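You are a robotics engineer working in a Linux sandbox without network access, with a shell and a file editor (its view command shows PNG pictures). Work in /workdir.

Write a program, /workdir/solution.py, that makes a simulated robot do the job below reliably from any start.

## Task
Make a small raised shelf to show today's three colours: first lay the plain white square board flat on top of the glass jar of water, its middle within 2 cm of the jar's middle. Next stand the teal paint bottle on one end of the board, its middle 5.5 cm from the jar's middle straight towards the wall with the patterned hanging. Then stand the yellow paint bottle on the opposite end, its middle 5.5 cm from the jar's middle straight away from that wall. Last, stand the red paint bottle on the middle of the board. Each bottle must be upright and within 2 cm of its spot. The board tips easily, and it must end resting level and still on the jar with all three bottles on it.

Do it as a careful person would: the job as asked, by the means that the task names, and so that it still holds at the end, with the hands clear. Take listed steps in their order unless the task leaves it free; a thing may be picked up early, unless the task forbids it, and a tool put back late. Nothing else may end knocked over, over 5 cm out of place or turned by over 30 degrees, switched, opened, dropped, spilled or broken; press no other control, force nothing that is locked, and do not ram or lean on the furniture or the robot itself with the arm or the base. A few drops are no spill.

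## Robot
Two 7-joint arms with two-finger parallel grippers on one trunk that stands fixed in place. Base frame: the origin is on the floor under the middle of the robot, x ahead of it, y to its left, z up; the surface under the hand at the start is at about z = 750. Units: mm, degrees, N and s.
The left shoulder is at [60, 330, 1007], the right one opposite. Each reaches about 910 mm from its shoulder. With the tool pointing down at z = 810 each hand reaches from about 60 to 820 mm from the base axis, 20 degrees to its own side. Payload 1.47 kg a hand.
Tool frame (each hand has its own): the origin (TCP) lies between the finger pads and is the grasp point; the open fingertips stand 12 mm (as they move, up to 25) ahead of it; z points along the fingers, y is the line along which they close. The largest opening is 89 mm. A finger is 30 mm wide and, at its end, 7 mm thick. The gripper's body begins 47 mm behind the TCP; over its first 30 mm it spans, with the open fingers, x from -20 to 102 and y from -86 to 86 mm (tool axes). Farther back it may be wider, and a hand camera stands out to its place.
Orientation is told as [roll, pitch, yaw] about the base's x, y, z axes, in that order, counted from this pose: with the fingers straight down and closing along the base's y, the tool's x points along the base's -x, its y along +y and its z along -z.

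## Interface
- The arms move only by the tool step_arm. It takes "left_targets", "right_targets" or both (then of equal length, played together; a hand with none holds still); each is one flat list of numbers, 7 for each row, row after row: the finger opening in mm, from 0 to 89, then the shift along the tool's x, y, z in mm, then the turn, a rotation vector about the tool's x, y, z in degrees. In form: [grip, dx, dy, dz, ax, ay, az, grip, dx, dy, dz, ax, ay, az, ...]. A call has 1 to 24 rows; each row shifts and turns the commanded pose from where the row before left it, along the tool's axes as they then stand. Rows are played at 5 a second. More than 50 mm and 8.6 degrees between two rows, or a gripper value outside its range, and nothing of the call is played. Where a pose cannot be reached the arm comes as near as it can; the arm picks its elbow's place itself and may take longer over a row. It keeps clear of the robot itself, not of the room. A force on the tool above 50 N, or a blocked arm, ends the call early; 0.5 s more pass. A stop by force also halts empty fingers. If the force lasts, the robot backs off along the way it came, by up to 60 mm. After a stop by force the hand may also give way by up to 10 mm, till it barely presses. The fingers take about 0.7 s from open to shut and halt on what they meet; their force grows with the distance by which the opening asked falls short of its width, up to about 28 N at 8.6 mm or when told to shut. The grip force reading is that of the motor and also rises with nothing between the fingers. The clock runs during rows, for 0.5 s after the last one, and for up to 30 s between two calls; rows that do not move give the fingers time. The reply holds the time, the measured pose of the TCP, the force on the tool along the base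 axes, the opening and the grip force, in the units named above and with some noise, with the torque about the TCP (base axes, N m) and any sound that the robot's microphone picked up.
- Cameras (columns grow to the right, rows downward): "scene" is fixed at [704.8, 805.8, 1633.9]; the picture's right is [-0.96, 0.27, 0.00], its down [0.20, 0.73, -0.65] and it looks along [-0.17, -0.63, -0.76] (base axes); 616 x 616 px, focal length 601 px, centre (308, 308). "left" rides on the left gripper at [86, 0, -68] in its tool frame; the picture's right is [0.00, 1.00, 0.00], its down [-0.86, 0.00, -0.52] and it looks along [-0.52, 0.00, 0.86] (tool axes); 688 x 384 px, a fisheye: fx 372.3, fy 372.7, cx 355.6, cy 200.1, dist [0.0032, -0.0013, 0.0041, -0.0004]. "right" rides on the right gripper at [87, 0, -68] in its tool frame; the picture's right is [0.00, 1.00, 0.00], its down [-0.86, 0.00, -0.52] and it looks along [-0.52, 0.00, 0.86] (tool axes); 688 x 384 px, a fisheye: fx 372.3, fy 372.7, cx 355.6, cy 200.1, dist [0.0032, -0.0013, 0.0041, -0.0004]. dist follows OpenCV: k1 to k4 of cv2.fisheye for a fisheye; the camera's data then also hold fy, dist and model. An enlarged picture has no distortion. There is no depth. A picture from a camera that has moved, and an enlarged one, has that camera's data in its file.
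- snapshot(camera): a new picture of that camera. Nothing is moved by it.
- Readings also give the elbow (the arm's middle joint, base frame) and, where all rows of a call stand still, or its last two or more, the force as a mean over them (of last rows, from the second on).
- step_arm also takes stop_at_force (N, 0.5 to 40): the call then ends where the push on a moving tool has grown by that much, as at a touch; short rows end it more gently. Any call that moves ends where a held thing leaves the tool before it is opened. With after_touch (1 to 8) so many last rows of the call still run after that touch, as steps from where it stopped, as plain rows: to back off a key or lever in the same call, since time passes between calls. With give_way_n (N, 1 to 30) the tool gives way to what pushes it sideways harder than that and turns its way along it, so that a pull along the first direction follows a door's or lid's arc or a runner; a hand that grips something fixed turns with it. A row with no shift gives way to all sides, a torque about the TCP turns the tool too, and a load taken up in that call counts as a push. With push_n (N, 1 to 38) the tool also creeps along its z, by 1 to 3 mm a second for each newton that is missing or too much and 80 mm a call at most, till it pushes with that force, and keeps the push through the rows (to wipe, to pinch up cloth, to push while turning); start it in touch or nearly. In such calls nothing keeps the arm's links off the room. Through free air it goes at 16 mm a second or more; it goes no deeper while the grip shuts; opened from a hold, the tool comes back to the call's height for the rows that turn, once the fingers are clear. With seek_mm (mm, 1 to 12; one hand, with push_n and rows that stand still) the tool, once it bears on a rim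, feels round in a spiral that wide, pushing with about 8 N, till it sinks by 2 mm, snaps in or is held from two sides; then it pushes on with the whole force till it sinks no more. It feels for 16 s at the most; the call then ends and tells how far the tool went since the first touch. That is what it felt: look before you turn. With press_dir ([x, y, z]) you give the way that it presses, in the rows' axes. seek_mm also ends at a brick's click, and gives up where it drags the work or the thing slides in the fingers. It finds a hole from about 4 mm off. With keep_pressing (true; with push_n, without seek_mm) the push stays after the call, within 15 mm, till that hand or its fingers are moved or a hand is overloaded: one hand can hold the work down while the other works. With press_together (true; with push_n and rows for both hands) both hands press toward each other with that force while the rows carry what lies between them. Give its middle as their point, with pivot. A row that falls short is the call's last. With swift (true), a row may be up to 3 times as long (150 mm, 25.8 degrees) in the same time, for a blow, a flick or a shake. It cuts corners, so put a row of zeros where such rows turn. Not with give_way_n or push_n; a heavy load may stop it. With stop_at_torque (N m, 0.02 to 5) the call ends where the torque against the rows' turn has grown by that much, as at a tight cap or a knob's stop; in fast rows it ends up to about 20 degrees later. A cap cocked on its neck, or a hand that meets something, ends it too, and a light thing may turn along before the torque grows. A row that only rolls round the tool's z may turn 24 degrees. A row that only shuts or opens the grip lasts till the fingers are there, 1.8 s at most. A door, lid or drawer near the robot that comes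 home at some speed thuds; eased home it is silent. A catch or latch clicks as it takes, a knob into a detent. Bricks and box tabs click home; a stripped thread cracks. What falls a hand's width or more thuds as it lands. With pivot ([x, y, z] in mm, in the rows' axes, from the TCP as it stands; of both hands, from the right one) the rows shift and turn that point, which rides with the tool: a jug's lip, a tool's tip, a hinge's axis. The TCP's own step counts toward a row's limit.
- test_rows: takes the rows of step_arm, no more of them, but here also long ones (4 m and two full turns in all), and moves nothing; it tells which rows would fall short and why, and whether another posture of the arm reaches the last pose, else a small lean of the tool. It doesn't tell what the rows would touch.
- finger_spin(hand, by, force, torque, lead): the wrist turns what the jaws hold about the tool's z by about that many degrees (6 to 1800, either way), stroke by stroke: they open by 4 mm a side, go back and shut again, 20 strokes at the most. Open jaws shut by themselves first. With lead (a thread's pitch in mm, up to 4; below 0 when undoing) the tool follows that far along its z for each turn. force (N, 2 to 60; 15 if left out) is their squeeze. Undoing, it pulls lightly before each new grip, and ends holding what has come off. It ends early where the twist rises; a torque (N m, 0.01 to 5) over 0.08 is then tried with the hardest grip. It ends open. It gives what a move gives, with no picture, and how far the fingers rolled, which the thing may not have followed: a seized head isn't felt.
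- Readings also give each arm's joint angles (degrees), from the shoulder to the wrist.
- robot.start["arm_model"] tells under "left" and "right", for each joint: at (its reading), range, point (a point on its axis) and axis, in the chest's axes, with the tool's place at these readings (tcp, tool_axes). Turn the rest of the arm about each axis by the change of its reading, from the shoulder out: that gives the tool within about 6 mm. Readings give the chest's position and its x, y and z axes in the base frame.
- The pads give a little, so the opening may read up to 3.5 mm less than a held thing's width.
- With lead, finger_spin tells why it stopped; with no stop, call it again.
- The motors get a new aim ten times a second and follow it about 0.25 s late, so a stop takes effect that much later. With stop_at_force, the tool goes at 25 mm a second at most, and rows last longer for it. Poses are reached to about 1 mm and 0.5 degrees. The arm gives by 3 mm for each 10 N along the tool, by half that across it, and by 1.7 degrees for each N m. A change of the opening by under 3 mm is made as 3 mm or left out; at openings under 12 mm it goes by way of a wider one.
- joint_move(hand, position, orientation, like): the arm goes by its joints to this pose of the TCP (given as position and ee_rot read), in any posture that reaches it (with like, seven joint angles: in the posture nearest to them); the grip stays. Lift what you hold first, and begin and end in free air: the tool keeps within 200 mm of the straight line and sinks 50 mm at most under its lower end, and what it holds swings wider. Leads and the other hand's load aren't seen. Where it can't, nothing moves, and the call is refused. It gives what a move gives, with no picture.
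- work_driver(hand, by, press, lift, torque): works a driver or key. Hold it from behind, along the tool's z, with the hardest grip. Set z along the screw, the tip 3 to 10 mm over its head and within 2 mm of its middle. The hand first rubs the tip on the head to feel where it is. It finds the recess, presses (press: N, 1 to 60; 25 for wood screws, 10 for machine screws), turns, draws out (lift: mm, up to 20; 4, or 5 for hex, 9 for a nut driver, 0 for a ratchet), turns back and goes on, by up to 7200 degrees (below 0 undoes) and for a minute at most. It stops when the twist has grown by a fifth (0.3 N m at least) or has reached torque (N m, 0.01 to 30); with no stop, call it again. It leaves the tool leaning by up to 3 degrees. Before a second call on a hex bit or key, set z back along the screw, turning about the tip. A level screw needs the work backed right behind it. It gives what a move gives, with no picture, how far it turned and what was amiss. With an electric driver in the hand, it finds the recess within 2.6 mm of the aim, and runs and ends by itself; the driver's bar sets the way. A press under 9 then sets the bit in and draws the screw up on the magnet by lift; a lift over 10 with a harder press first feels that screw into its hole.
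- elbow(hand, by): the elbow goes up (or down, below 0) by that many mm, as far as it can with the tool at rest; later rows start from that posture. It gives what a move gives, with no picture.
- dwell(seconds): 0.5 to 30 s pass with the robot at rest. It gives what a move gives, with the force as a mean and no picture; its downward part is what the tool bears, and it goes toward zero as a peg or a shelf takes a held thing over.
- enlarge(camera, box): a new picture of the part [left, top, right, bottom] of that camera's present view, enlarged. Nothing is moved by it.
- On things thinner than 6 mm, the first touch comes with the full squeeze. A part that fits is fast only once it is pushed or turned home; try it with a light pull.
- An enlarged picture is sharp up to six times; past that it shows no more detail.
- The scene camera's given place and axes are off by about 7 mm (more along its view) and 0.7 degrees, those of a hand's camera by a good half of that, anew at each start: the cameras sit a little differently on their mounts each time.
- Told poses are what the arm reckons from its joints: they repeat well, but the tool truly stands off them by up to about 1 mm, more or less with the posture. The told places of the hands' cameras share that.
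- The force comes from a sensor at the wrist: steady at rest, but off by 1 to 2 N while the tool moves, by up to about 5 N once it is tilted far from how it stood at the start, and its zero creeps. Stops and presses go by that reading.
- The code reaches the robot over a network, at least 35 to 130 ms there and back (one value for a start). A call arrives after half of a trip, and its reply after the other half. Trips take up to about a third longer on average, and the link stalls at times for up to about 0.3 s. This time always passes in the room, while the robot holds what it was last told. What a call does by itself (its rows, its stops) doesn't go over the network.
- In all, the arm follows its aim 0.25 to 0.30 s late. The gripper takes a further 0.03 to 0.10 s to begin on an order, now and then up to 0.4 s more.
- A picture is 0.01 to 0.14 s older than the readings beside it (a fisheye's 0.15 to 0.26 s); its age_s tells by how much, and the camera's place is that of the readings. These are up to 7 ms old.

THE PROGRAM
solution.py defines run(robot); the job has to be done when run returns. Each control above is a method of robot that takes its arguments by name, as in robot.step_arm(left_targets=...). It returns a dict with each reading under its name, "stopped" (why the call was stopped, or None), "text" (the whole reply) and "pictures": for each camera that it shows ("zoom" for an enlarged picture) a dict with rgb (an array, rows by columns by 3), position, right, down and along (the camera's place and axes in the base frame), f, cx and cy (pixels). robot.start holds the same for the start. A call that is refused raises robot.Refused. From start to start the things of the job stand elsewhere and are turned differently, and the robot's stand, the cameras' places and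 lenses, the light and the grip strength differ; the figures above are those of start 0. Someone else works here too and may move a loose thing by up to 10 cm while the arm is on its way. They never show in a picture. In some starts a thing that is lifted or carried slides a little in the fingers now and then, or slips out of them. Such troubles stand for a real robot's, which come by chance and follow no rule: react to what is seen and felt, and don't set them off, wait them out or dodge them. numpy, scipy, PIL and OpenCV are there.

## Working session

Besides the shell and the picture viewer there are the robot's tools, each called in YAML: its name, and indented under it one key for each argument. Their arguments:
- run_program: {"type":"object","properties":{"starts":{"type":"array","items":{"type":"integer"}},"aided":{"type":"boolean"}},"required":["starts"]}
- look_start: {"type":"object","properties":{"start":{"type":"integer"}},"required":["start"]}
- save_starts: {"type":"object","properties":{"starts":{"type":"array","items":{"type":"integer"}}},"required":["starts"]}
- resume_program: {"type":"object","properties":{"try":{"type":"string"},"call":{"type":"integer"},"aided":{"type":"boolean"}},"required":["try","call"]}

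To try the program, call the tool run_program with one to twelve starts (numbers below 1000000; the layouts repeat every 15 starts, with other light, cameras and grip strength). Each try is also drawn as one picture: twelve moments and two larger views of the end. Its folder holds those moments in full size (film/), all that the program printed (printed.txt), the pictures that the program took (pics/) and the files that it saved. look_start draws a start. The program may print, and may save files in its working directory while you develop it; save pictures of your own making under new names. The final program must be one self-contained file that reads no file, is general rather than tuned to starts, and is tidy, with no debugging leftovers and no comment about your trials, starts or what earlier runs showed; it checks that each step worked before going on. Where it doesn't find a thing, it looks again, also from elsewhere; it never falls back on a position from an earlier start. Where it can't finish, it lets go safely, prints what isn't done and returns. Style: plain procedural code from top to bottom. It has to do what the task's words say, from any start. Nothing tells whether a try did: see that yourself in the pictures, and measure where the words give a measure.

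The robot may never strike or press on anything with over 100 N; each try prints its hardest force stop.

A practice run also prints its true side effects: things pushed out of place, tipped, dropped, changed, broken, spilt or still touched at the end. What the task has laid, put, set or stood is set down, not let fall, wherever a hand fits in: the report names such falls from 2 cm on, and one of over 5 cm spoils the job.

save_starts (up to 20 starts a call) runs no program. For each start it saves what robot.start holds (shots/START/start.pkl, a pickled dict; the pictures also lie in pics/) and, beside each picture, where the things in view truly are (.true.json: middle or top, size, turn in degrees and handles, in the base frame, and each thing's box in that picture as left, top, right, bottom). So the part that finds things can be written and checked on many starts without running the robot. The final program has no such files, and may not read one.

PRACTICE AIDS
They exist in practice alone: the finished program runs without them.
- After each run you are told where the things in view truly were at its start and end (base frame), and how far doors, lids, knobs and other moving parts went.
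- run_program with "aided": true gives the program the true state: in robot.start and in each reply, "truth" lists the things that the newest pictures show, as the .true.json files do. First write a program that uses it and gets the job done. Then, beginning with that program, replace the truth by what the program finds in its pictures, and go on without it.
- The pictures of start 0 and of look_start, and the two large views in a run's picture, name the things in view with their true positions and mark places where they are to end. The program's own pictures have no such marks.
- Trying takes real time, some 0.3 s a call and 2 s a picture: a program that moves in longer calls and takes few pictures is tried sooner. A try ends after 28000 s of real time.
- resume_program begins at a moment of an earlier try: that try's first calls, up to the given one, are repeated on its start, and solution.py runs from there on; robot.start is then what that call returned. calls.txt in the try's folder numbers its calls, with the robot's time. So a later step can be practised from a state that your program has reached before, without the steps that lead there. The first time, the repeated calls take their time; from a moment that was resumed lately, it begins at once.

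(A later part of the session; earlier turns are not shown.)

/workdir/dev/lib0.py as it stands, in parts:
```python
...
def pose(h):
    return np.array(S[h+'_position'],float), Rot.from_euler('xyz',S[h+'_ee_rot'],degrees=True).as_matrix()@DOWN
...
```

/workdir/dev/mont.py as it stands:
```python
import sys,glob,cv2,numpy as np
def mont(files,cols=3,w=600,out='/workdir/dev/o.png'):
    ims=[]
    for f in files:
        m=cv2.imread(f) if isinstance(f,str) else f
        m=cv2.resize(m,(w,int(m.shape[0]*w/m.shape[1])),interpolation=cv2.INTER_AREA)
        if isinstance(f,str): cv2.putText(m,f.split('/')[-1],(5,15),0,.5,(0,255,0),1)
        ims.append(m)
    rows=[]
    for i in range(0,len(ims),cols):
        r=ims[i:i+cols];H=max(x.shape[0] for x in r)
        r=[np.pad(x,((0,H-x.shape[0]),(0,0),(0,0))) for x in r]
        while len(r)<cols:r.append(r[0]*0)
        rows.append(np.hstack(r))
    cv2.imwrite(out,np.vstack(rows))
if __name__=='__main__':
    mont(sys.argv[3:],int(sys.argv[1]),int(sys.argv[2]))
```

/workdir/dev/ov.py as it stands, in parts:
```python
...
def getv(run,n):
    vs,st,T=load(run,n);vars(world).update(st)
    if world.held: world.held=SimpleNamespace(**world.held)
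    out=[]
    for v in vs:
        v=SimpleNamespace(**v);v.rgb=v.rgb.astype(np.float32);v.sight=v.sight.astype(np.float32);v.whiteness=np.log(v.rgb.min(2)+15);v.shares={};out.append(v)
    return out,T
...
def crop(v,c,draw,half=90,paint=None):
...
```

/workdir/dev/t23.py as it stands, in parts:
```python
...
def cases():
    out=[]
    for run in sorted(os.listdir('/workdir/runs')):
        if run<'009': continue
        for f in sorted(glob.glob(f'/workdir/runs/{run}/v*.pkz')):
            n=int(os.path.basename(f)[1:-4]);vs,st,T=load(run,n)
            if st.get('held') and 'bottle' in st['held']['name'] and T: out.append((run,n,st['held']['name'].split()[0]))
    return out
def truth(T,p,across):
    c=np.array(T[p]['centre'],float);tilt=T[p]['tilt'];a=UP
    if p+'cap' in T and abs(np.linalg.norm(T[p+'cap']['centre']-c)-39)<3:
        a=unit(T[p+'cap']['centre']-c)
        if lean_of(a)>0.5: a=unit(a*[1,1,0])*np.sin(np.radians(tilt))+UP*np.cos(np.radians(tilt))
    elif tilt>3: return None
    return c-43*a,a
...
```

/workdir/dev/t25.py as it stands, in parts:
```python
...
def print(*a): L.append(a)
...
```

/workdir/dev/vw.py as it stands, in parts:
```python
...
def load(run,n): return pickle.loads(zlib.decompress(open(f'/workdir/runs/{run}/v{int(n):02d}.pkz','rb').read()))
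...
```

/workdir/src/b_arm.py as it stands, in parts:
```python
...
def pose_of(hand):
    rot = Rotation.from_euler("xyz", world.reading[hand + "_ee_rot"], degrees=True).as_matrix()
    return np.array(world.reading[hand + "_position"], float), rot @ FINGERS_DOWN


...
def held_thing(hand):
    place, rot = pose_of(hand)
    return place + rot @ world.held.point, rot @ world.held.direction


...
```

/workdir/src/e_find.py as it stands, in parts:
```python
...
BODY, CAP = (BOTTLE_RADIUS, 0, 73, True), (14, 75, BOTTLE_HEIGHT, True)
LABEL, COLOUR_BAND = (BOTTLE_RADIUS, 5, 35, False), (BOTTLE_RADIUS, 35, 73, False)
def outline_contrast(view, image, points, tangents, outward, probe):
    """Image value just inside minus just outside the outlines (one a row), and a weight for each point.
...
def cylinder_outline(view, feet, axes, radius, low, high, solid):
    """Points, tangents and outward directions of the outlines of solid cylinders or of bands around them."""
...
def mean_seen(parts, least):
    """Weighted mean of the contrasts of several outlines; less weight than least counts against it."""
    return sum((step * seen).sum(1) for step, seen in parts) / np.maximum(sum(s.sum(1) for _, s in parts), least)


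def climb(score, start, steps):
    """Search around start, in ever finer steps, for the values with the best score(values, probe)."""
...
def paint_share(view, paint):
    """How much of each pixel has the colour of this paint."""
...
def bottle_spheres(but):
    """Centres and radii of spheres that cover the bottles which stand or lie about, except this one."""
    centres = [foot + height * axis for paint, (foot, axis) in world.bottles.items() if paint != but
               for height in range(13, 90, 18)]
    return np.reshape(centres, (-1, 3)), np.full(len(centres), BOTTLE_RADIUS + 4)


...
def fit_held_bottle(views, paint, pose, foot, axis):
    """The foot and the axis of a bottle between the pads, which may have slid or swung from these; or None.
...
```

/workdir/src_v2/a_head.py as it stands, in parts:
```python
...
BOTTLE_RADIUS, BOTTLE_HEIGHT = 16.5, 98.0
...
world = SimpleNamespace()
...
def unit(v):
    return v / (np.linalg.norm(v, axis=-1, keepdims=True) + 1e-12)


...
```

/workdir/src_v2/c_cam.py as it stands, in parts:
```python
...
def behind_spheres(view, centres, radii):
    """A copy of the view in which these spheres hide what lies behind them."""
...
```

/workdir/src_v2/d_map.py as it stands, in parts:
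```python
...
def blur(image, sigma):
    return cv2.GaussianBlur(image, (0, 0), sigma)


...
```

```bash
cd /workdir; ls runs/014_start113 | head -30; for s in 113 110 105 106; do echo "#### $s"; grep -v '^enter\|jar?' runs/014_start$s/log.txt | grep -v 'views\|felt' | cut -c1-150 | head -80; done
```

```text
calls.txt
film
film.png
log.txt
pics
printed.txt
solution.py
v01.pkz
v02.pkz
v03.pkz
v04.pkz
v05.pkz
v06.pkz
v07.pkz
v08.pkz
v09.pkz
v10.pkz
v11.pkz
v12.pkz
v13.pkz
v14.pkz
v15.pkz
#### 113
wall 2500.0 2582 [  7. 282.]
corner 0.312 1.23
board 1.06 [322.8 306.  752.   95.2]
jar 1.08
teal 0.8 [ 839.6 -329.2  799.     0.     0. ]
yellow 0.41 [ 869.3 -393.1  799.     0.     0. ]
red 0.71 [ 767.5 -392.5  799.     0.     0. ]
== board 51.9
pinches []
slide paths 60 pinches [((6.6), 'right', ([70., 35.])), ((6.6), 'right', ([45., 35.])), ((6.7), 'right', ([95., 35.]))]
slide [ 59. 538.] [ 59. 515.] [70. 35.] 24 2.8850621180123497
board 1.08 [323.6 305.2 752.    4.8]
slid None [-0.6, 1.0, 4.2]
board 1.1 [ 335.6 -201.4  752.    13.2]
jar 1.34
== board 121.7
pinches [((3.6), 'right'), ((4.2), 'right'), ((4.3), 'right'), ((4.5), 'right')]
board 1.01 [ 334.4 -201.4  752.    13.2]
jar 1.34
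held board 0.79 [-0.9  1.5  0.   0. ]
jar 1.15
held board 0.97 [0.6 0.  0.  0. ]
jar 0.76
shelf 0.89 [ 0.   0.  -0.8  0. ]
== teal 174.5
plan teal right 54 25 4.7 [569.2  -7.1 846. ]
confirm teal 1.0 [-2.6  0.4  0. ]
confirm teal 0.82 [-1.6 -0.4  0. ]
grip 30.8 192.9
carry 0.8 [569.2  -7.1 846. ]
in hand teal 1.55 [ 1.2 -0.3  1.4  1. ]
shelf 0.94 [ 0.9 -0.9  0.   0. ]
in hand teal 1.43 [0.3 0.  0.  0.7]
shelf 0.96 [0. 0. 0. 0.]
shelf 0.97 [0.  0.9 0.  0. ]
teal 0.55 [569.3  -6.6 895.    0.    0. ]
== yellow 234.3
plan yellow right 62 40 5.5 [465.2  -6.5 846. ]
confirm yellow 0.99 [-0.6  1.   0. ]
confirm yellow 0.82 [-1.4  0.4  0. ]
grip 29.5 252.5
carry 0.8 [465.2  -6.5 846. ]
in hand yellow 1.27 [-0.9  0.3 -0.2  0.6]
shelf 0.95 [ 0.  -1.5  0.  -0.5]
in hand yellow 1.43 [-0.2 -2.1  0.   2.5]
shelf 0.91 [0. 0. 0. 0.]
shelf 0.94 [0.  1.5 0.  0. ]
teal 0.64 [569.3  -6.7 895.    0.    0. ]
yellow 0.49 [467.1  -4.5 895.    0.    0. ]
== red 299.4
plan red right 62 25 5.3 [517.2  -6.8 846. ]
confirm red 0.87 [-3.6 -1.4  0. ]
confirm red 0.91 [-3.  -0.8  0. ]
grip 30.0 325.9
carry 2.2 [517.2  -6.8 846. ]
in hand red 1.38 [0.6 0.4 0.4 0.3]
shelf 0.96 [ 0.  -1.5  0.   0.5]
in hand red 1.36 [ 0.3 -1.4  0.4  0.7]
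shelf 0.96 [ 0.   0.   0.  -0.5]
shelf 0.91 [0.  1.5 0.  0. ]
teal 0.59 [569.3  -5.  895.    0.    0. ]
yellow 0.48 [466.5  -4.6 895.    0.    0. ]
red 0.49 [518.5  -4.4 895.    0.    0. ]
The shelf stands.
#### 110
wall 2765.0 2817 [  6. 261.]
corner 0.322 1.33
board 1.01 [427.2 341.2 752.   38. ]
jar 1.02
teal 0.7 [ 838.6 -330.4  799.     0.     0. ]
yellow 0.44 [ 870.2 -392.   799.     0.     0. ]
red 0.77 [ 766. -394.  799.    0.    0.]
== board 55.0
pinches []
slide paths 60 pinches [((9.1), 'right', ([120.,  35.])), ((9.1), 'right', ([145.,  35.])), ((9.1), 'right', ([45., 35.]))]
slide [167. 576.] [131. 163.] [120.  35.] 0 4.832154619551558
board 1.1 [427.2 340.4 752.   38. ]
slid None [0.2, 1.5, 4.1]
board 1.1 [ 380.7 -196.7  752.    46. ]
== board 125.4
pinches [((4.6), 'right'), ((4.7), 'right'), ((4.8), 'right'), ((4.9), 'right')]
board 1.02 [ 379.9 -196.7  752.    45.2]
held board 0.82 [ 0.9 -0.6  0.   0.8]
jar 1.14
held board 0.97 [ 0.   0.3  0.  -0.5]
jar 1.06
shelf 0.89 [ 0.   0.  -0.6  0.5]
== teal 182.5
plan teal right 54 25 4.4 [647.1  84.  846. ]
confirm teal 0.99 [-2.   0.6  0. ]
confirm teal 0.79 [-2.2 -0.6  0. ]
grip 30.4 202.5
carry 0.8 [647.1  84.  846. ]
in hand teal 1.28 [ 4.2  1.2 -6.   2.4]
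shelf 0.9 [0. 0. 0. 0.]
in hand teal 1.27 [ 1.1 -1.6 -0.4  2.4]
shelf 0.87 [ 0.6 -0.6  0.   0. ]
shelf 0.86 [-0.6  0.   0.   0. ]
teal 0.63 [657.4  85.7 895.    0.    0. ]
== yellow 247.3
plan yellow right 62 40 5.2 [543.1  84.  846. ]
confirm yellow 1.0 [-3. -1.  0.]
confirm yellow 0.83 [-3.6 -0.8  0. ]
grip 29.6 267.1
carry 0.8 [543.1  84.  846. ]
in hand yellow 1.4 [0.3 1.1 0.  1.1]
shelf 0.88 [0.  0.6 0.  0. ]
in hand yellow 1.43 [ 0.8 -1.5 -1.6  2.9]
shelf 0.83 [-0.6 -0.6  0.   0. ]
shelf 0.74 [0.  0.3 0.  0. ]
teal 0.54 [656.8  85.1 895.    0.    0. ]
yellow 0.35 [547.   84.4 895.    0.    0. ]
== red 322.2
plan red right 62 25 6.3 [595.1  84.  846. ]
confirm red 0.98 [-3.6  1.4  0. ]
confirm red 0.85 [-3.4  0.6  0. ]
grip 29.3 350.2
carry 3.8 [595.1  84.  846. ]
in hand red 1.46 [1.5 0.9 0.  1.6]
shelf 0.86 [0. 0. 0. 0.]
in hand red 1.14 [ 0.  -0.3  0.6  1.4]
shelf 0.87 [0.6 0.  0.  0. ]
shelf 0.79 [0. 0. 0. 0.]
teal 0.55 [656.8  85.1 895.    0.    0. ]
yellow 0.39 [545.8  83.7 895.    0.    0. ]
red 0.45 [593.9  83.7 895.    0.    0. ]
The shelf stands.
#### 105
wall 1607.0 1665 [  8. 250.]
corner 0.341 1.25
board 0.98 [872.8 202.8 752.   39.2]
jar 0.9
teal 0.58 [ 787.5 -331.6  799.     0.     0. ]
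yellow 0.62 [ 765.7 -398.   799.     0.     0. ]
red 0.78 [ 691.5 -324.5  799.     0.     0. ]
== board 54.0
pinches []
slide paths 59 pinches [((6.2), 'left', ([ 35., 265.])), ((6.2), 'left', ([ 35., 375.])), ((6.3), 'left', ([ 35., 210.]))]
slide [263. 347.] [227. 355.] [ 35. 265.] -24 2.031763983831637
board 1.09 [873.6 202.  752.   39.2]
jar 1.16
slid None [2.2, -0.7, 4.7]
board 1.07 [656.8 299.1 752.   26.8]
jar 1.26
== board 118.2
pinches [((4.4), 'left'), ((4.7), 'left'), ((5.3), 'left'), ((5.7), 'left')]
board 1.09 [656.8 299.1 752.   26.8]
jar 0.86
held board 0.9 [2.7 0.  0.  0. ]
jar 1.18
held board 0.93 [0.6 0.  0.  0. ]
jar 1.05
shelf 0.83 [-2.1 -0.9 -0.3  0. ]
== teal 174.6
plan teal right 62 40 6.9 [835.2  -5.2 846. ]
confirm teal 0.91 [-4.   0.6  0. ]
confirm teal 0.83 [-4.4  0.4  0. ]
grip 29.5 195.2
carry 1.8 [835.2  -5.2 846. ]
in hand teal 1.69 [-0.4  0.3  0.6 -0.1]
shelf 0.77 [-0.3 -0.6  0.   0. ]
in hand teal 1.52 [ 0.3 -0.6 -0.8  0.3]
shelf 0.77 [ 0.  -0.6  0.   0. ]
shelf 0.82 [-1.5  0.6  0.  -0.5]
teal 0.73 [835.8  -7.1 895.    0.    0. ]
== yellow 239.6
plan yellow right 62 55 4.7 [761.5  68.2 846. ]
confirm yellow 1.34 [-2.  -0.4  0. ]
confirm yellow 1.32 [-2.  -0.4  0. ]
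grip 29.2 262.9
carry 1.2 [761.5  68.2 846. ]
in hand yellow 1.56 [ 1.4  0.9 -1.   0.3]
shelf 0.77 [ 0.9  0.   0.  -0.5]
in hand yellow 1.25 [-0.4  0.  -0.6  0.5]
shelf 0.74 [-0.6  0.6  0.   0.5]
shelf 0.86 [ 0.  -1.5  0.   0.5]
teal 0.76 [835.8  -7.1 895.    0.    0. ]
yellow 0.51 [762.7  65.3 895.    0.    0. ]
== red 310.5
plan red right 54 25 13.1 [554.6 142.5 750. ]
confirm red 1.0 [-2.  0.  0.]
confirm red 0.94 [-2.6  0.   0. ]
grip 30.2 340.9
carry 10.9 [554.6 142.5 750. ]
in hand red 1.43 [-0.2 -6.5 -0.4 -0.5]
in hand red 1.64 [ 0.9 -0.1 -0.8 -0.5]
red 0.84 [554.2 143.2 799.    0.    0. ]
== red 386.0
plan red left 94 40 6.8 [798.4  31.5 846. ]
confirm red 0.94 [-0.4  0.   0. ]
confirm red 1.0 [-1.  1.  0.]
grip 30.2 415.5
carry 2.4 [798.4  31.5 846. ]
in hand red 1.43 [-1.4  0.6 -0.2  0.6]
shelf 0.64 [ 0.9  0.9  0.  -1.2]
in hand red 1.51 [-0.3 -0.2 -0.8  0.2]
shelf 0.67 [-0.6 -0.6  0.   0.5]
shelf 0.93 [0.9 0.6 0.  0.5]
teal 0.56 [838.   -4.9 895.    0.    0. ]
yellow 0.6 [763.8  67.3 895.    0.    0. ]
red 0.54 [802.2  33.7 895.    0.    0. ]
The shelf stands.
#### 106
wall 1916.0 1967 [  7. 242.]
corner 0.277 1.26
board 1.04 [796.8 198.8 752.  103.2]
jar 0.97
teal 0.53 [ 820.5 -295.6  799.     0.     0. ]
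yellow 0.58 [ 798.6 -362.6  799.     0.     0. ]
red 0.7 [ 724.1 -288.6  799.     0.     0. ]
== board 49.3
pinches []
slide paths 35 pinches [((5.1), 'left', ([ 35., 210.])), ((5.2), 'left', ([ 35., 210.])), ((5.2), 'left', ([ 35., 241.]))]
slide [213. 241.] [131. 259.] [ 35. 210.] 0 1.4399591200864854
board 1.09 [796.  198.8 752.   13.2]
slid None [1.4, -0.9, 2.3]
board 1.08 [650.  302.7 752.   12.8]
jar 1.35
== board 110.5
pinches [((3.3), 'left'), ((3.5), 'left'), ((4.0), 'left'), ((4.1), 'left')]
board 1.09 [649.2 303.5 752.   12.8]
jar 1.06
held board 1.01 [ 1.5 -0.6  0.  -0.5]
jar 1.23
held board 1.04 [0. 0. 0. 0.]
jar 1.2
shelf 0.93 [-0.6  0.  -0.   0.5]
== teal 162.6
plan teal right 62 40 5.7 [671.7  65.6 846. ]
confirm teal 0.96 [-2.4  1.2  0. ]
confirm teal 0.86 [-2.8  1.2  0. ]
grip 29.7 180.8
carry 0.8 [671.7  65.6 846. ]
in hand teal 1.71 [-0.4 -0.3  1.6 -0.3]
shelf 0.99 [ 0.   0.   0.  -0.5]
in hand teal 1.6 [ 1.1  0.4 -1.4 -0.3]
shelf 0.96 [0. 0. 0. 0.]
shelf 0.95 [-0.6  0.   0.   0. ]
teal 0.69 [670.7  66.  895.    0.    0. ]
== yellow 219.6
plan yellow right 54 40 4.2 [598. 139. 846.]
confirm yellow 0.96 [-2.   0.6  0. ]
confirm yellow 0.97 [-1.6  0.6  0. ]
grip 30.5 238.9
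carry 1.4 [598. 139. 846.]
in hand yellow 1.47 [ 0.3  1.1  1.  -0.2]
shelf 0.89 [0.  0.  0.  0.5]
in hand yellow 1.16 [ 0.6 -0.1 -1.2  0. ]
shelf 0.94 [0. 0. 0. 0.]
shelf 0.94 [ 0.6 -0.6  0.   0. ]
teal 0.8 [670.8  65.9 895.    0.    0. ]
yellow 0.7 [597.7 137.5 895.    0.    0. ]
== red 284.7
plan red right 94 40 9.6 [634.9 102.3 846. ]
confirm red 0.93 [-2.8  0.   0. ]
confirm red 0.91 [-3.2 -0.4  0. ]
grip 30.0 315.8
carry 5.1 [634.9 102.3 846. ]
in hand red 1.74 [-0.3  1.1  0.6  0.3]
shelf 0.94 [0.  0.3 0.  0. ]
in hand red 1.52 [-1.5  0.4 -1.6  0.5]
shelf 0.93 [0. 0. 0. 0.]
shelf 0.84 [-0.6  0.   0.   0. ]
teal 0.75 [670.9  66.1 895.    0.    0. ]
yellow 0.62 [597.2 137.4 895.    0.    0. ]
red 0.66 [636.5 103.1 895.    0.    0. ]
The shelf stands.
```

View /workdir/runs/014_start110/film.png

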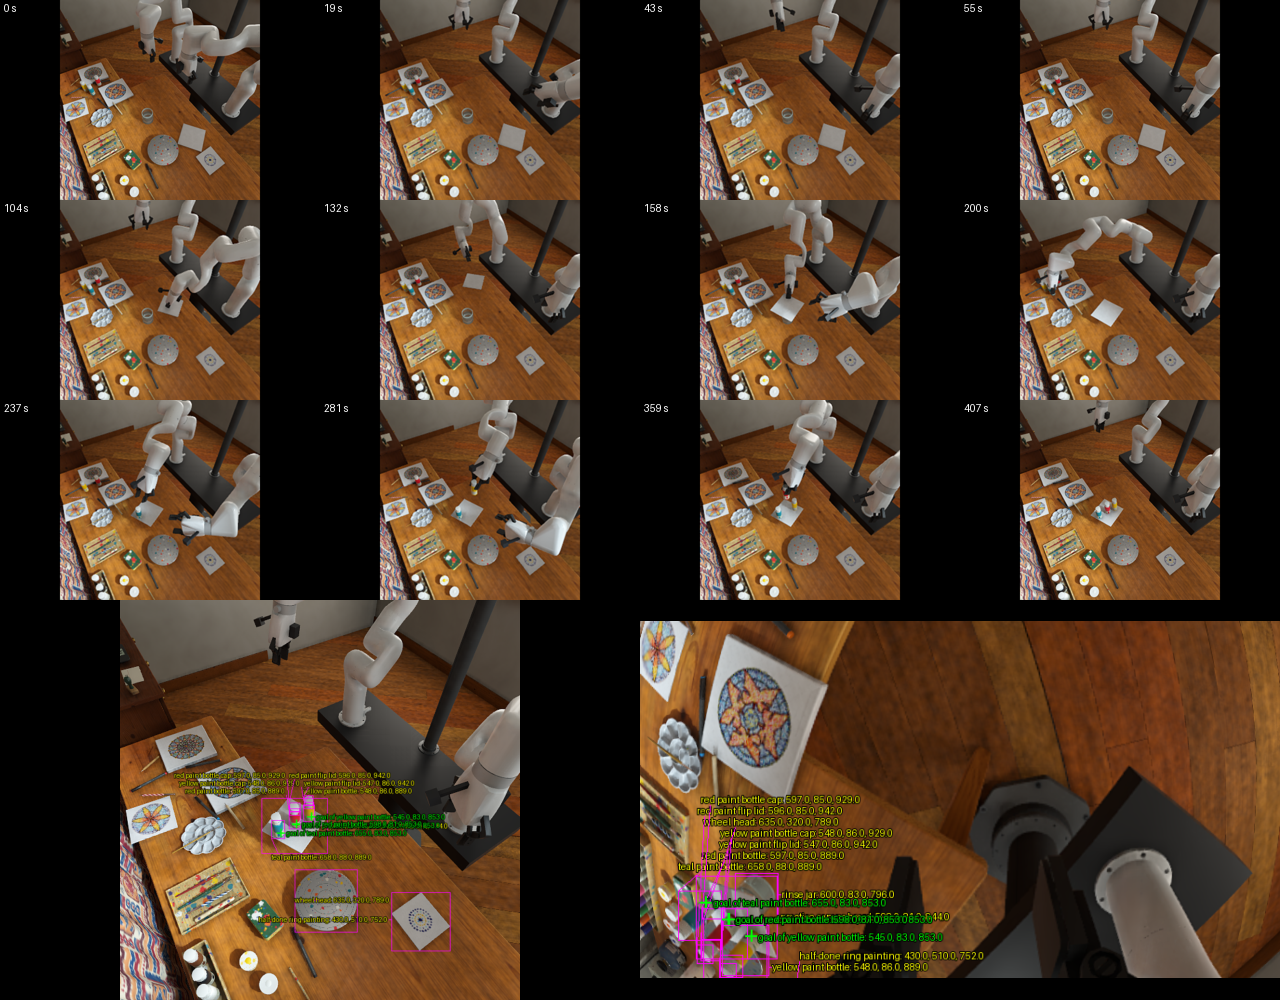

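```bash
cd /workdir && grep -n 'views\|felt\|touch\|teal' runs/014_start110/log.txt | sed -n 1,40p; cat dev/vw.py; sed -n 100,125p runs/014_start110/calls.txt | cut -c1-220
```

```text
23:teal 0.7 [ 838.6 -330.4  799.     0.     0. ]
31:  views 1 call 48 t 89.7 real 187 ['scene', 'left']
33:  felt -0.0 [-0.1, 0.4, 0.7]
36:  views 2 call 60 t 121.4 real 206 ['scene', 'left']
41:  views 3 call 67 t 133.2 real 216 ['scene', 'right']
44:  views 4 call 78 t 157.8 real 234 ['scene', 'left', 'right']
53:  felt 0.7 [-0.4, 0.0, 1.3]
54:  views 5 call 84 t 166.2 real 242 ['scene', 'left', 'right']
63:  views 6 call 91 t 174.9 real 249 ['scene', 'left', 'right']
65:== teal 182.5
66:plan teal right 54 25 4.4 [647.1  84.  846. ]
68:confirm teal 0.99 [-2.   0.6  0. ]
69:confirm teal 0.79 [-2.2 -0.6  0. ]
73:  views 7 call 111 t 215.9 real 283 ['scene', 'left', 'right']
74:in hand teal 1.28 [ 4.2  1.2 -6.   2.4]
76:  views 8 call 116 t 224.7 real 295 ['scene', 'left', 'right']
77:in hand teal 1.27 [ 1.1 -1.6 -0.4  2.4]
79:  felt 1.0 [-0.5, -0.2, 0.9]
81:  views 9 call 125 t 242.7 real 310 ['scene', 'left']
83:teal 0.63 [657.4  85.7 895.    0.    0. ]
92:  views 10 call 144 t 281.2 real 345 ['scene', 'left', 'right']
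95:  views 11 call 149 t 293.9 real 361 ['scene', 'left', 'right']
98:  felt -0.5 [0.0, -0.1, 0.7]
100:  views 12 call 159 t 310.8 real 379 ['scene', 'left', 'right']
102:teal 0.54 [656.8  85.1 895.    0.    0. ]
112:  views 13 call 178 t 362.8 real 438 ['scene', 'left', 'right']
115:  views 14 call 183 t 374.6 real 450 ['scene', 'left', 'right']
118:  felt 0.3 [-0.5, 0.0, 0.6]
120:  views 15 call 193 t 391.1 real 465 ['scene', 'left', 'right']
122:teal 0.55 [656.8  85.1 895.    0.    0. ]
import zlib,pickle,sys,cv2,numpy as np,glob
sys.path.insert(0,'/workdir/dev')
from mont import mont
def load(run,n): return pickle.loads(zlib.decompress(open(f'/workdir/runs/{run}/v{int(n):02d}.pkz','rb').read()))
if __name__=='__main__':
    ims=[]
    for a in sys.argv[3:]:
        run,ns=a.split(':')
        for n in ns.split(','):
            vs,st,T=load(run,n);r=st['reading'];print(run,n,r['right_width'],r['right_grip_force'],r['left_width'],r['right_position'],r['right_ee_rot'])
            for v in vs:
                im=v['rgb'][...,::-1].copy()
                if v['camera']=='scene':
                    h=im.shape[0];im=im[int(h*.1):int(h*.1+h*384/688)]
                cv2.putText(im,f"{run} {n} {v['camera']}",(5,20),0,.7,(0,255,0),2);ims.append(im)
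    mont(ims,int(sys.argv[1]),int(sys.argv[2]))
100 196.6 s dwell
101 196.7 s snapshot
102 200.0 s step_arm
103 202.5 s step_arm
104 204.8 s step_arm
105 207.3 s test_rows
106 211.0 s step_arm
107 214.7 s joint_move
108 215.9 s dwell
109 216.0 s enlarge
110 216.4 s snapshot
111 216.7 s snapshot
112 223.6 s step_arm
113 224.7 s dwell
114 224.9 s enlarge
115 225.3 s snapshot
116 225.6 s snapshot
117 230.5 s step_arm
118 232.6 s step_arm
119 234.3 s step_arm
120 237.0 s step_arm
121 240.1 s joint_move
122 241.6 s joint_move
123 242.7 s dwell
124 242.8 s enlarge
125 243.3 s snapshot
```

```bash
cd /workdir && python3 dev/vw.py 3 620 014_start110:7,8,9 && cat dev/t24.py | head -50
```

```text
014_start110 7 30.4 22.3 88.9 [646.8, 83.7, 975.8] [0.0, 24.9, -165.3]
014_start110 8 30.4 22.6 88.9 [648.4, 84.8, 913.8] [-0.1, 31.4, -165.4]
014_start110 9 43.7 0.0 88.9 [350.8, -419.5, 1090.2] [-0.1, 10.2, 165.2]
exec(open('/workdir/dev/t23.py').read())
C=pickle.load(open('/tmp/cases.pkl','rb'))
def fit2(views, paint, pose, foot, axis, WE, WP):
    views = [behind_spheres(view, *bottle_spheres(paint)) for view in views]
    lights = [np.log(blur(view.rgb, 0.8) + 10) for view in views]
    across, pads = pose[1][:, 1], pose[0] + 15 * pose[1][:, 2]
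    def bottles(values):
        swing = Rotation.from_rotvec(np.outer(values[:, 2], across), degrees=True)
        axes = swing.apply(axis)
        return pads + swing.apply(foot - pads) + values[:, :1] * np.cross(across, axes) + values[:, 1:2] * axes + values[:, 3:] * across, axes
    def score(values, probe):
        feet, axes = bottles(values)
        edges = []
        for (view, light), shape in product(zip(views, lights), ((BOTTLE_RADIUS, 0, 73, True), (14, 75, BOTTLE_HEIGHT, True))):
            step, seen = outline_contrast(view, light, *cylinder_outline(view, feet, axes, *shape), probe)
            edges.append((np.tanh(np.linalg.norm(step, axis=-1) / 0.4), seen))
        return bottle_score(views, paint, feet, axes, probe) + WE * mean_seen(edges, 24) - WP * np.log1p(((values / [6, 8, 6, 4]) ** 2).sum(1))
    grid = np.array(list(product(range(-12, 13, 6), range(-36, 19, 6), range(-32, 33, 8), [0])), float)
    fits = [climb(score, start, (3, 3, 4, 2)) for start in [np.zeros(4), *grid[np.argsort(-score(grid, 6))[:2]]]]
    match, values = max(fits, key=lambda fit: fit[0])
    feet, axes = bottles(values[None] * [1, 1, 1, 0])
    return feet[0], axes[0], match
P=[eval(a) for a in sys.argv[2:]];R={}
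rng=np.random.default_rng(0)
for k,(run,n,p) in enumerate(C):
    if k%2==1 and not (run=='011_start9'): continue
    views,T=getv(run,n);pose=pose_of(world.held.hand);t=truth(T,p,pose[1][:,1])
    if t is None: continue
    f,a=t;y=pose[1][:,1];pads=pose[0]+15*pose[1][:,2]
    sw=Rotation.from_rotvec(y*rng.choice([-14,14]),degrees=True);al=rng.choice([0,12])
    for par in P:
        for kind,(f0,a0) in (('true',(f+rng.normal(0,1,3),a)),('off',(pads+sw.apply(f-pads)+al*a,sw.apply(a)))):
            g,b,m=fit2(views,p,pose,f0,a0,*par)
            R.setdefault((par,kind),[]).append((np.linalg.norm(g-f),np.degrees(np.arccos(min(1,a@b))),m,k))
for key,v in R.items():
    v=np.array(v);builtins.print(key,'foot',np.percentile(v[:,0],[50,90,100]),'ang',np.percentile(v[:,1],[50,75,90,100]),'n>6',(v[:,1]>6).sum(),len(v),'match',np.round(np.percentile(v[:,2],[0,5,50]),2).tolist())
```

View /workdir/dev/o.png

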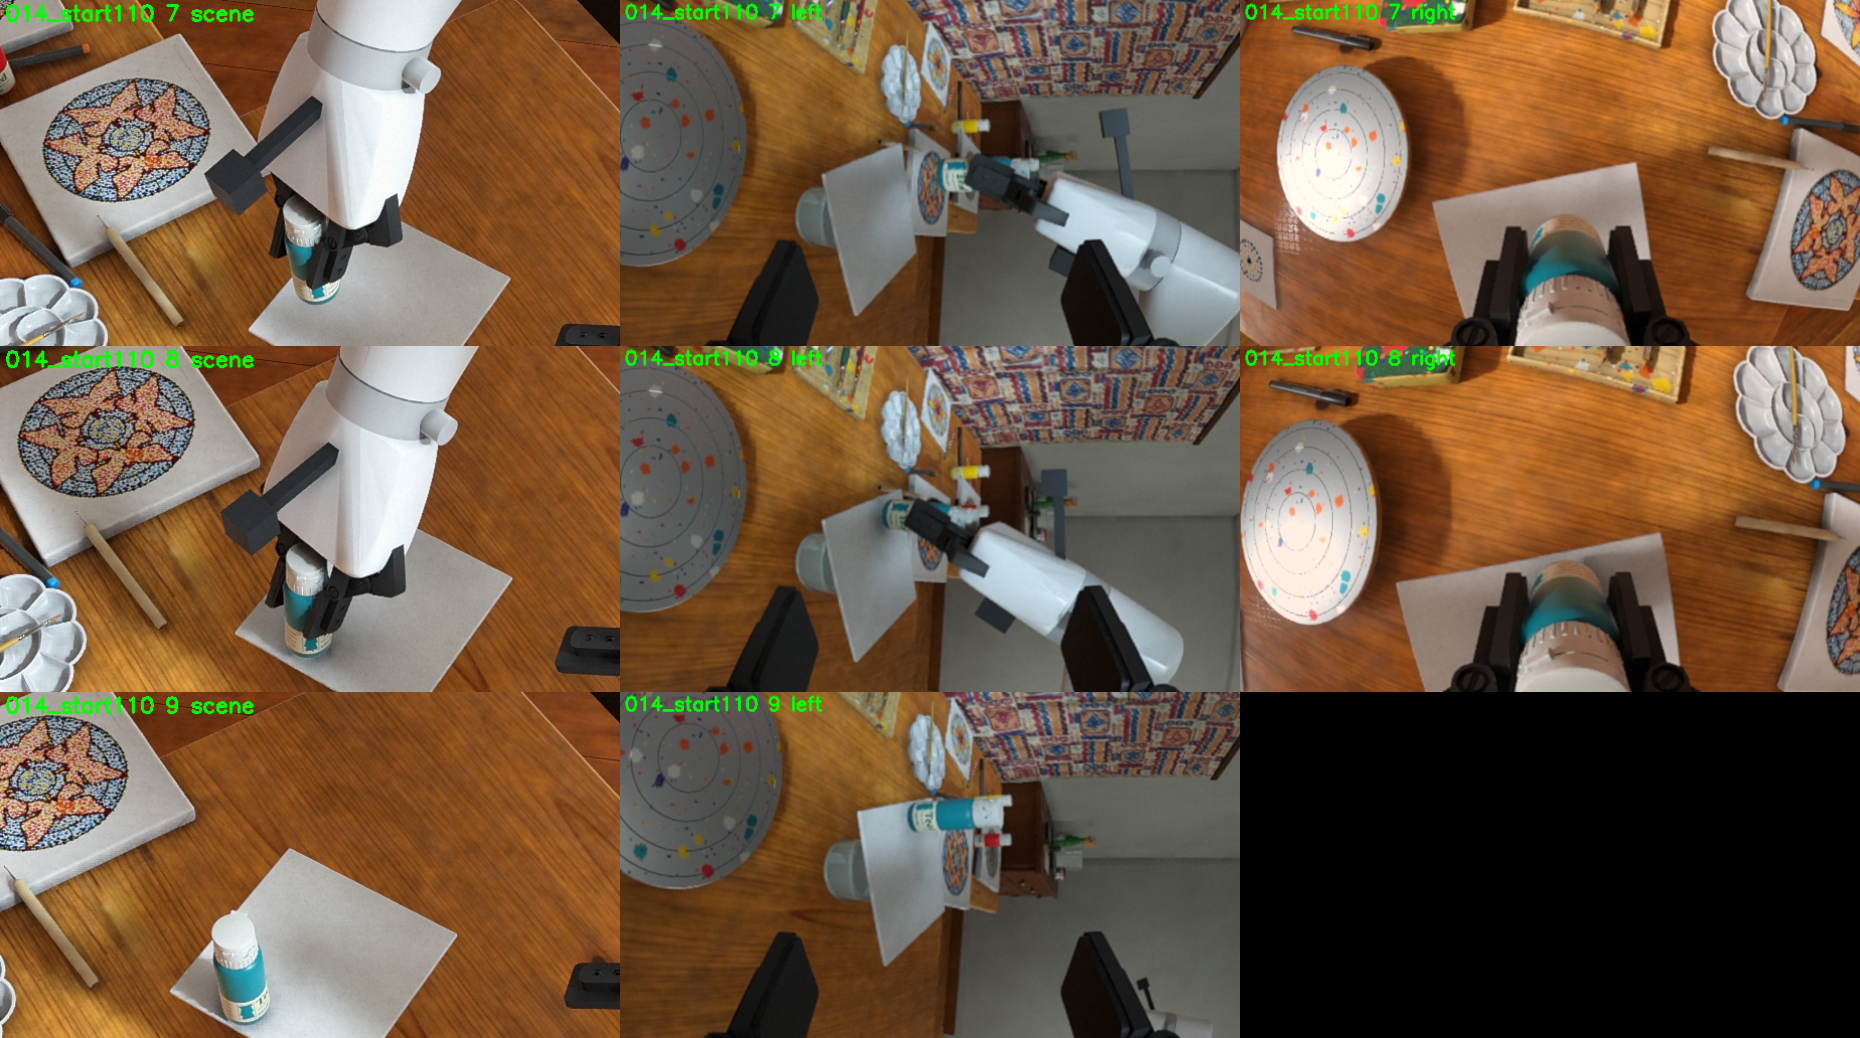

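```bash
cd /workdir && cat dev/t23.py; cat dev/t22.py | head -40; cat dev/off.py | head -40
```

```text
exec(open('/workdir/dev/ov.py').read())
def cases():
    out=[]
    for run in sorted(os.listdir('/workdir/runs')):
        if run<'009': continue
        for f in sorted(glob.glob(f'/workdir/runs/{run}/v*.pkz')):
            n=int(os.path.basename(f)[1:-4]);vs,st,T=load(run,n)
            if st.get('held') and 'bottle' in st['held']['name'] and T: out.append((run,n,st['held']['name'].split()[0]))
    return out
def truth(T,p,across):
    c=np.array(T[p]['centre'],float);tilt=T[p]['tilt'];a=UP
    if p+'cap' in T and abs(np.linalg.norm(T[p+'cap']['centre']-c)-39)<3:
        a=unit(T[p+'cap']['centre']-c)
        if lean_of(a)>0.5: a=unit(a*[1,1,0])*np.sin(np.radians(tilt))+UP*np.cos(np.radians(tilt))
    elif tilt>3: return None
    return c-43*a,a
if sys.argv[0].endswith('t23.py'):
    C=cases();pickle.dump(C,open('/tmp/cases.pkl','wb'));last=None
    for run,n,p in C:
        views,T=getv(run,n);h=world.held.hand;pose=pose_of(h);t=truth(T,p,pose[1][:,1])
        if (run,p)!=last: builtins.print();builtins.print(run,p,end=' ')
        last=run,p
        if t is None: builtins.print('?',end=' ');continue
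        f,a=t;builtins.print(f'{n}:',((f+43*a-pose[0])@pose[1]).round().astype(int),round(np.degrees(np.arctan2(*(a@pose[1])[[0,2]]))),end=' ')
exec(open('/workdir/dev/ov.py').read())
ims=[]
paint=sys.argv[1]
for a in sys.argv[2:]:
    run,ns=a.split(':')
    for n in ns.split(','):
        views,T=getv(run,n);h=world.held.hand
        f,ax=held_thing(h);r=fit_held_bottle(views,paint,pose_of(h),ax)
        for v in (views+views[-1:]*3)[:3]: ims.append(crop(v,f+49*ax,[((f,ax),(255,0,0))]+([(r,(0,255,0))] if r else []),90,paint))
mont(ims,6,330)
import pickle,glob,time,sys,os
for f in sorted(glob.glob('/workdir/src/[a-y]_*.py')): exec(compile(open(f).read(),f,'exec'))
sys.path.insert(0,'/workdir/dev')
from mont import mont
RUNS=sorted(glob.glob('/workdir/runs/00[45]_start*/'),key=lambda s:int(s.split('start')[1][:-1])%15)
def setup(run,calib=True):
    start,out=pickle.load(open(run+'survey.pkl','rb'))
    world.arm_model=start['arm_model'];world.mount_error={c:np.zeros(6) for c in('left','right','scene')}
    world.bottles={};world.jar=world.shelf=None
    T={t['name']:t for t in start['truth']}
    views=[]
    cache=run+'cal.pkl'
    if calib and os.path.exists(cache): world.mount_error,world.points=pickle.load(open(cache,'rb'))
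    for cam,pic,rd,tr in out:
        world.reading=rd;views.append(make_view(cam,pic))
        for t in tr or []: T[t['name']]=t
    return views,T
world.variety=0;world.dice=np.random.default_rng(0)
```

```bash
cd /workdir && cat dev/ov.py; cat > dev/t26.py <<'E'
exec(open('/workdir/dev/ov.py').read())
ims=[]
paint=sys.argv[1]
for a in sys.argv[2:]:
    run,ns=a.split(':')
    for n in ns.split(','):
        views,T=getv(run,n);h=world.held.hand
        f,ax=held_thing(h);r=fit_held_bottle(views,paint,pose_of(h),f,ax)
        for v in (views+views[-1:]*3)[:3]: ims.append(crop(v,f+49*ax,[((f,ax),(255,0,0))]+([(r,(0,255,0))] if r else []),90,paint))
mont(ims,3,560)
E
OMP_NUM_THREADS=1 python3 dev/t26.py teal 014_start110:7,8
```

```text
exec(open('/workdir/dev/off.py').read())
np.set_printoptions(precision=1,suppress=True,linewidth=200)
from vw import load
import builtins
def print(*a): pass
def getv(run,n):
    vs,st,T=load(run,n);vars(world).update(st)
    if world.held: world.held=SimpleNamespace(**world.held)
    out=[]
    for v in vs:
        v=SimpleNamespace(**v);v.rgb=v.rgb.astype(np.float32);v.sight=v.sight.astype(np.float32);v.whiteness=np.log(v.rgb.min(2)+15);v.shares={};out.append(v)
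    return out,T
def true_bottle(T,p):
    c=np.array(T[p]['centre'],float);return c-43*UP
def crop(v,c,draw,half=90,paint=None):
    p=pixels_of(v,c[None])[0];r=int(half*v.focal[0]/np.linalg.norm(c-v.eye));k=240/r
    M=np.array([[k,0,240-k*p[0]],[0,k,240-k*p[1]]])
    src=v.rgb*np.where(v.sight>3000,1,.6)[...,None]
    im=cv2.warpAffine(src.astype(np.uint8),M,(480,480))[...,::-1].copy()
    if paint:
        sh=cv2.warpAffine(paint_share(v,paint),M,(480,480));cs,_=cv2.findContours((sh>.5).astype(np.uint8),cv2.RETR_LIST,cv2.CHAIN_APPROX_NONE);cv2.drawContours(im,cs,-1,(255,0,255),1)
    for (f,a),col in draw:
        for o in ((BOTTLE_RADIUS,35,72,False),(14,74,98,True),(BOTTLE_RADIUS,0,4,False)):
            for q in pixels_of(v,cylinder_outline(v,f[None],a[None],*o)[0][0]): cv2.circle(im,tuple((M@[*q,1]).round().astype(int).tolist()),1,col,-1)
    cv2.putText(im,v.camera,(5,15),0,.5,(0,255,0),1)
    return im
def crop2(v,c,boards=(),jars=(),half=130):
    p=pixels_of(v,c[None])[0];r=int(half*v.focal[0]/np.linalg.norm(c-v.eye));k=240/r
    M=np.array([[k,0,240-k*p[0]],[0,k,240-k*p[1]]])
    src=v.rgb*np.where(v.sight>3000,1,.6)[...,None]
    im=cv2.warpAffine(src.astype(np.uint8),M,(480,480))[...,::-1].copy()
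    def dots(P,col):
        for q in pixels_of(v,P): cv2.circle(im,tuple((M@[*q,1]).round().astype(int).tolist()),1,col,-1)
    for b,col in boards:
        dots(np.array([b[:3]+2*UP+75*heading(b[3]+s)+a*heading(b[3]+s+90) for s in range(0,360,90) for a in np.linspace(-75,75,16)]),col)
    for j,col in jars: dots(cylinder_outline(v,j[None],UP[None],JAR_RADIUS,1,91,True)[0][0],col)
    cv2.putText(im,v.camera,(5,15),0,.5,(0,255,0),1)
    return im
def tboard(T): return np.r_[T['board']['centre'],T['board']['yaw']]
def tjar(T): return at_height(T['jar']['centre'],750)
```

View /workdir/dev/o.png

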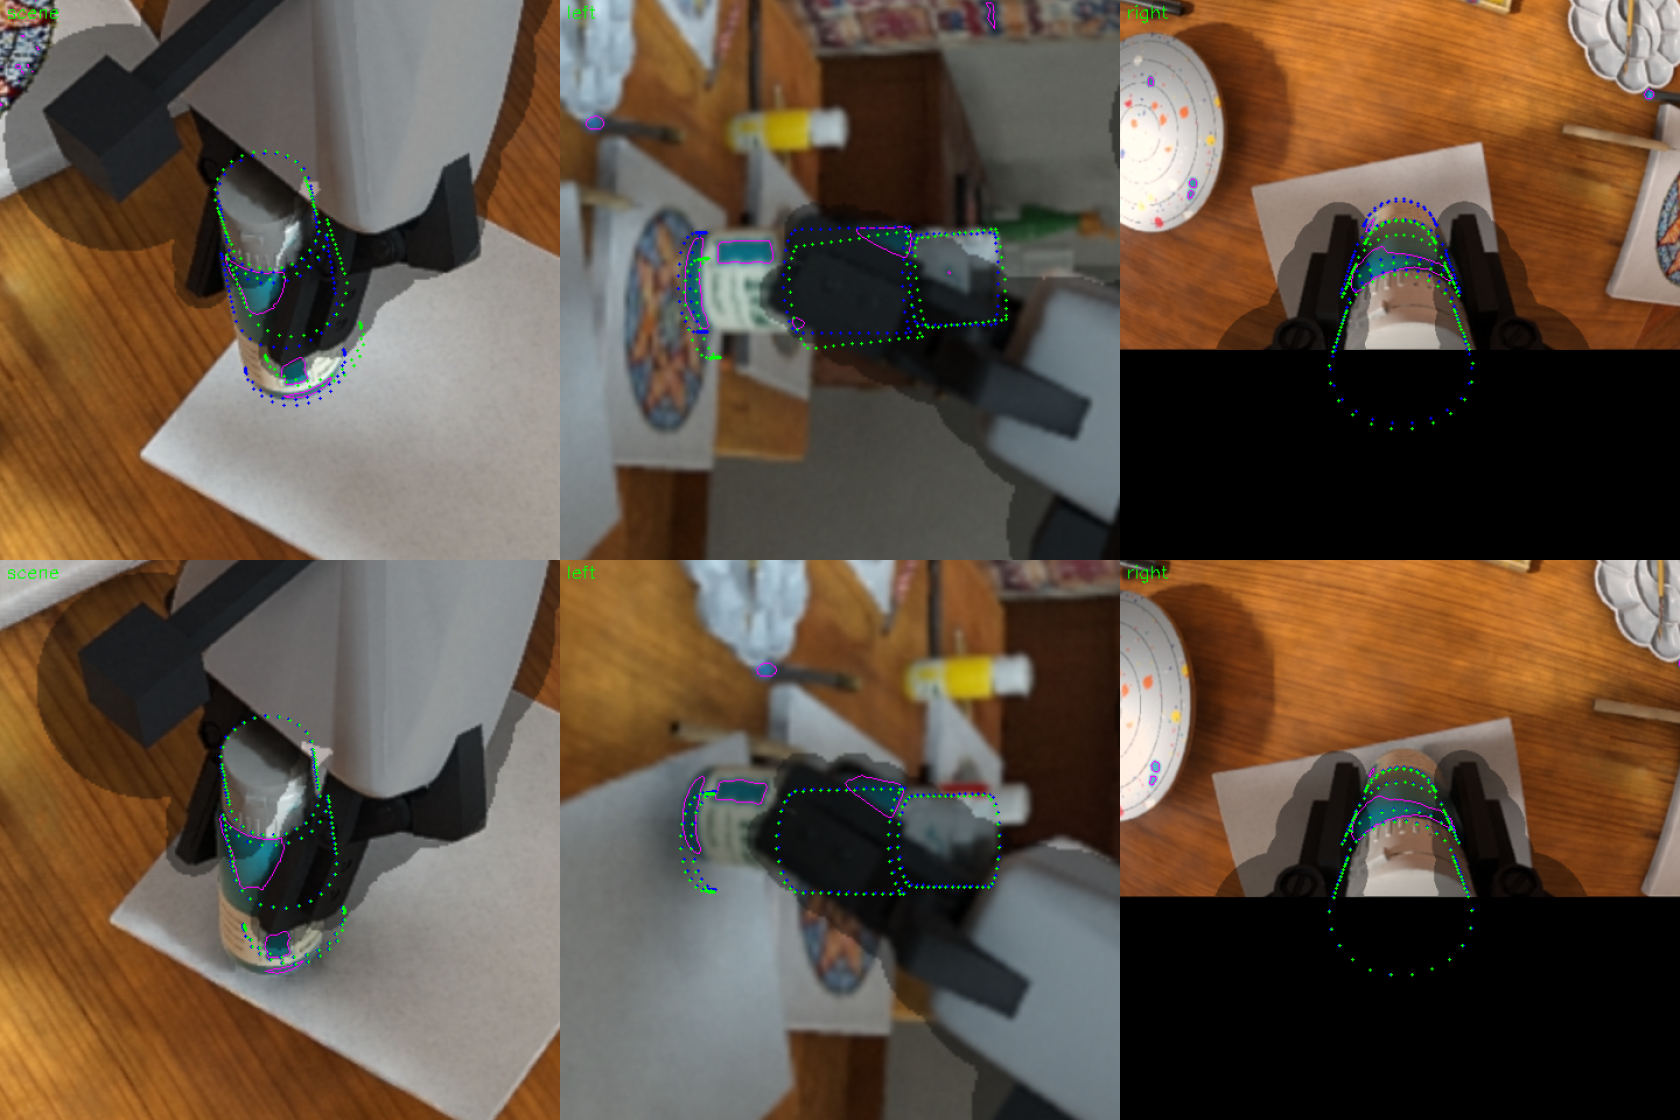

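```bash
cd /workdir && cat > dev/t27.py <<'E'
exec(open('/workdir/dev/t23.py').read())
if not os.path.exists('/tmp/cases2.pkl'):
    C=[]
    for run,n,p in cases():
        views,T=getv(run,n);pose=pose_of(world.held.hand);t=truth(T,p,pose[1][:,1])
        if t is not None: C.append((run,n,p,t))
    views,T=getv('014_start110',7);t=held_thing('right');C.append(('014_start110',7,'teal',t));pose7=pose_of('right')
    views,T=getv('014_start110',8);pose=pose_of('right');C.append(('014_start110',8,'teal',(pose[0]+pose[1]@pose7[1].T@(t[0]-pose7[0]),pose[1]@pose7[1].T@t[1])))
    pickle.dump(C,open('/tmp/cases2.pkl','wb'))
C=pickle.load(open('/tmp/cases2.pkl','rb'))
FOOT=(BOTTLE_RADIUS,0,5,False)
def fit2(views, paint, pose, foot, axis, WB, WW, WL, WE, WP, A0):
    views = [behind_spheres(view, *bottle_spheres(paint)) for view in views]
    lights = [np.log(blur(view.rgb, 0.8) + 10) for view in views]
    across, pads = pose[1][:, 1], pose[0] + 15 * pose[1][:, 2]
    def bottles(values):
        swing = Rotation.from_rotvec(np.outer(values[:, 2], across), degrees=True)
        axes = swing.apply(axis)
        return pads + swing.apply(foot - pads) + values[:, :1] * np.cross(across, axes) + values[:, 1:2] * axes + values[:, 3:] * across, axes
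    def score(values, probe):
        feet, axes = bottles(values)
        edges = [];bands=[];whites=[];labels=[]
        for view, light in zip(views, lights):
            aslant = np.clip(4 * np.linalg.norm(np.cross(unit(view.eye - foot - 50 * axis), axis)) - A0, 0, 1)
            step, seen = outline_contrast(view, paint_share(view, paint), *cylinder_outline(view, feet, axes, *COLOUR_BAND), probe)
            bands.append((step, seen * aslant))
            for shape, weight in ((CAP, 1), (LABEL, aslant)):
                step, seen = outline_contrast(view, view.whiteness, *cylinder_outline(view, feet, axes, *shape), probe)
                whites.append((np.clip(step, 0, 1), seen * weight))
            for shape,w in ((BODY,1),(CAP,1),(LABEL,WL*aslant))[:2+(WL>0)]:
                step, seen = outline_contrast(view, light, *cylinder_outline(view, feet, axes, *shape), probe)
                edges.append((np.tanh(np.linalg.norm(step, axis=-1) / 0.4), seen*w))
        b,w=mean_seen(bands,12),mean_seen(whites,12)
        col=b*(0.5+0.7*w) if WB<0 else WB*b+WW*w
        return col + WE * mean_seen(edges, 24) - WP * np.log1p(((values / [6, 8, 6, 4]) ** 2).sum(1))
    grid = np.array(list(product(range(-12, 13, 6), range(-36, 19, 6), range(-32, 33, 8), [0])), float)
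    fits = [climb(score, start, (3, 3, 4, 2)) for start in [np.zeros(4), *grid[np.argsort(-score(grid, 6))[:2]]]]
    match, values = max(fits, key=lambda fit: fit[0])
    feet, axes = bottles(values[None] * [1, 1, 1, 0])
    return feet[0], axes[0], match
P=[eval(a) for a in sys.argv[2:]];R={};STEP=int(sys.argv[1])
rng=np.random.default_rng(0)
for k,(run,n,p,(f,a)) in enumerate(C):
    if k%STEP and run not in('011_start9','014_start110'): continue
    views,T=getv(run,n);pose=pose_of(world.held.hand)
    y=pose[1][:,1];pads=pose[0]+15*pose[1][:,2]
    sw=Rotation.from_rotvec(y*rng.choice([-10,10]),degrees=True);al=rng.choice([0,10]);noise=rng.normal(0,1,3)
    for par in P:
        for kind,(f0,a0) in (('true',(f+noise,a)),('off',(pads+sw.apply(f-pads)+al*a,sw.apply(a)))):
            g,b,m=fit2(views,p,pose,f0,a0,*par)
            R.setdefault((par,kind),[]).append((np.linalg.norm(g-f),np.degrees(np.arccos(min(1,a@b))),m,k))
for key,v in R.items():
    v=np.array(v);builtins.print(key,'foot',np.percentile(v[:,0],[50,90,100]),'ang',np.percentile(v[:,1],[50,75,90,100]),'n>4',(v[:,1]>4).sum(),len(v),'match',np.round(np.percentile(v[:,2],[0,5,50]),2).tolist(),'110:',v[-2:,1])
E
export OMP_NUM_THREADS=1; time python3 dev/t27.py 1000 "(-1,0,0,1,.06,1)"; python3 -c "
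import pickle;print(len(pickle.load(open('/tmp/cases2.pkl','rb'))))"
```

```text
((-1, 0, 0, 1, 0.06, 1), 'true') foot [1.7 3.8 9.7] ang [1.2 2.7 3.5 6. ] n>4 2 26 match [0.85, 0.89, 1.22] 110: [5.2 6. ]
((-1, 0, 0, 1, 0.06, 1), 'off') foot [ 1.9  8.4 16.4] ang [ 1.5  3.6  7.5 18.8] n>4 5 26 match [0.76, 0.83, 1.16] 110: [ 6.6 18.8]
167
real	2m12.900s
user	2m9.699s
sys	0m2.620s
```

```bash
cd /workdir && export OMP_NUM_THREADS=1; (python3 dev/t27.py 4 "(-1,0,0,1,.06,1)" "(.5,.7,0,1,.06,1)" "(.5,.7,1,1,.06,1)" > /tmp/a.txt &  python3 dev/t27.py 4 "(-1,0,1,1,.06,1)" "(.5,.7,0,1,.06,2)" "(.4,1,1,1,.06,2)" > /tmp/b.txt; wait); cat /tmp/a.txt /tmp/b.txt
```

```text
Still running in the background as job /tmp/bash_jobs.1000/3e4fd6e4f8f3 (pid 4920).
```

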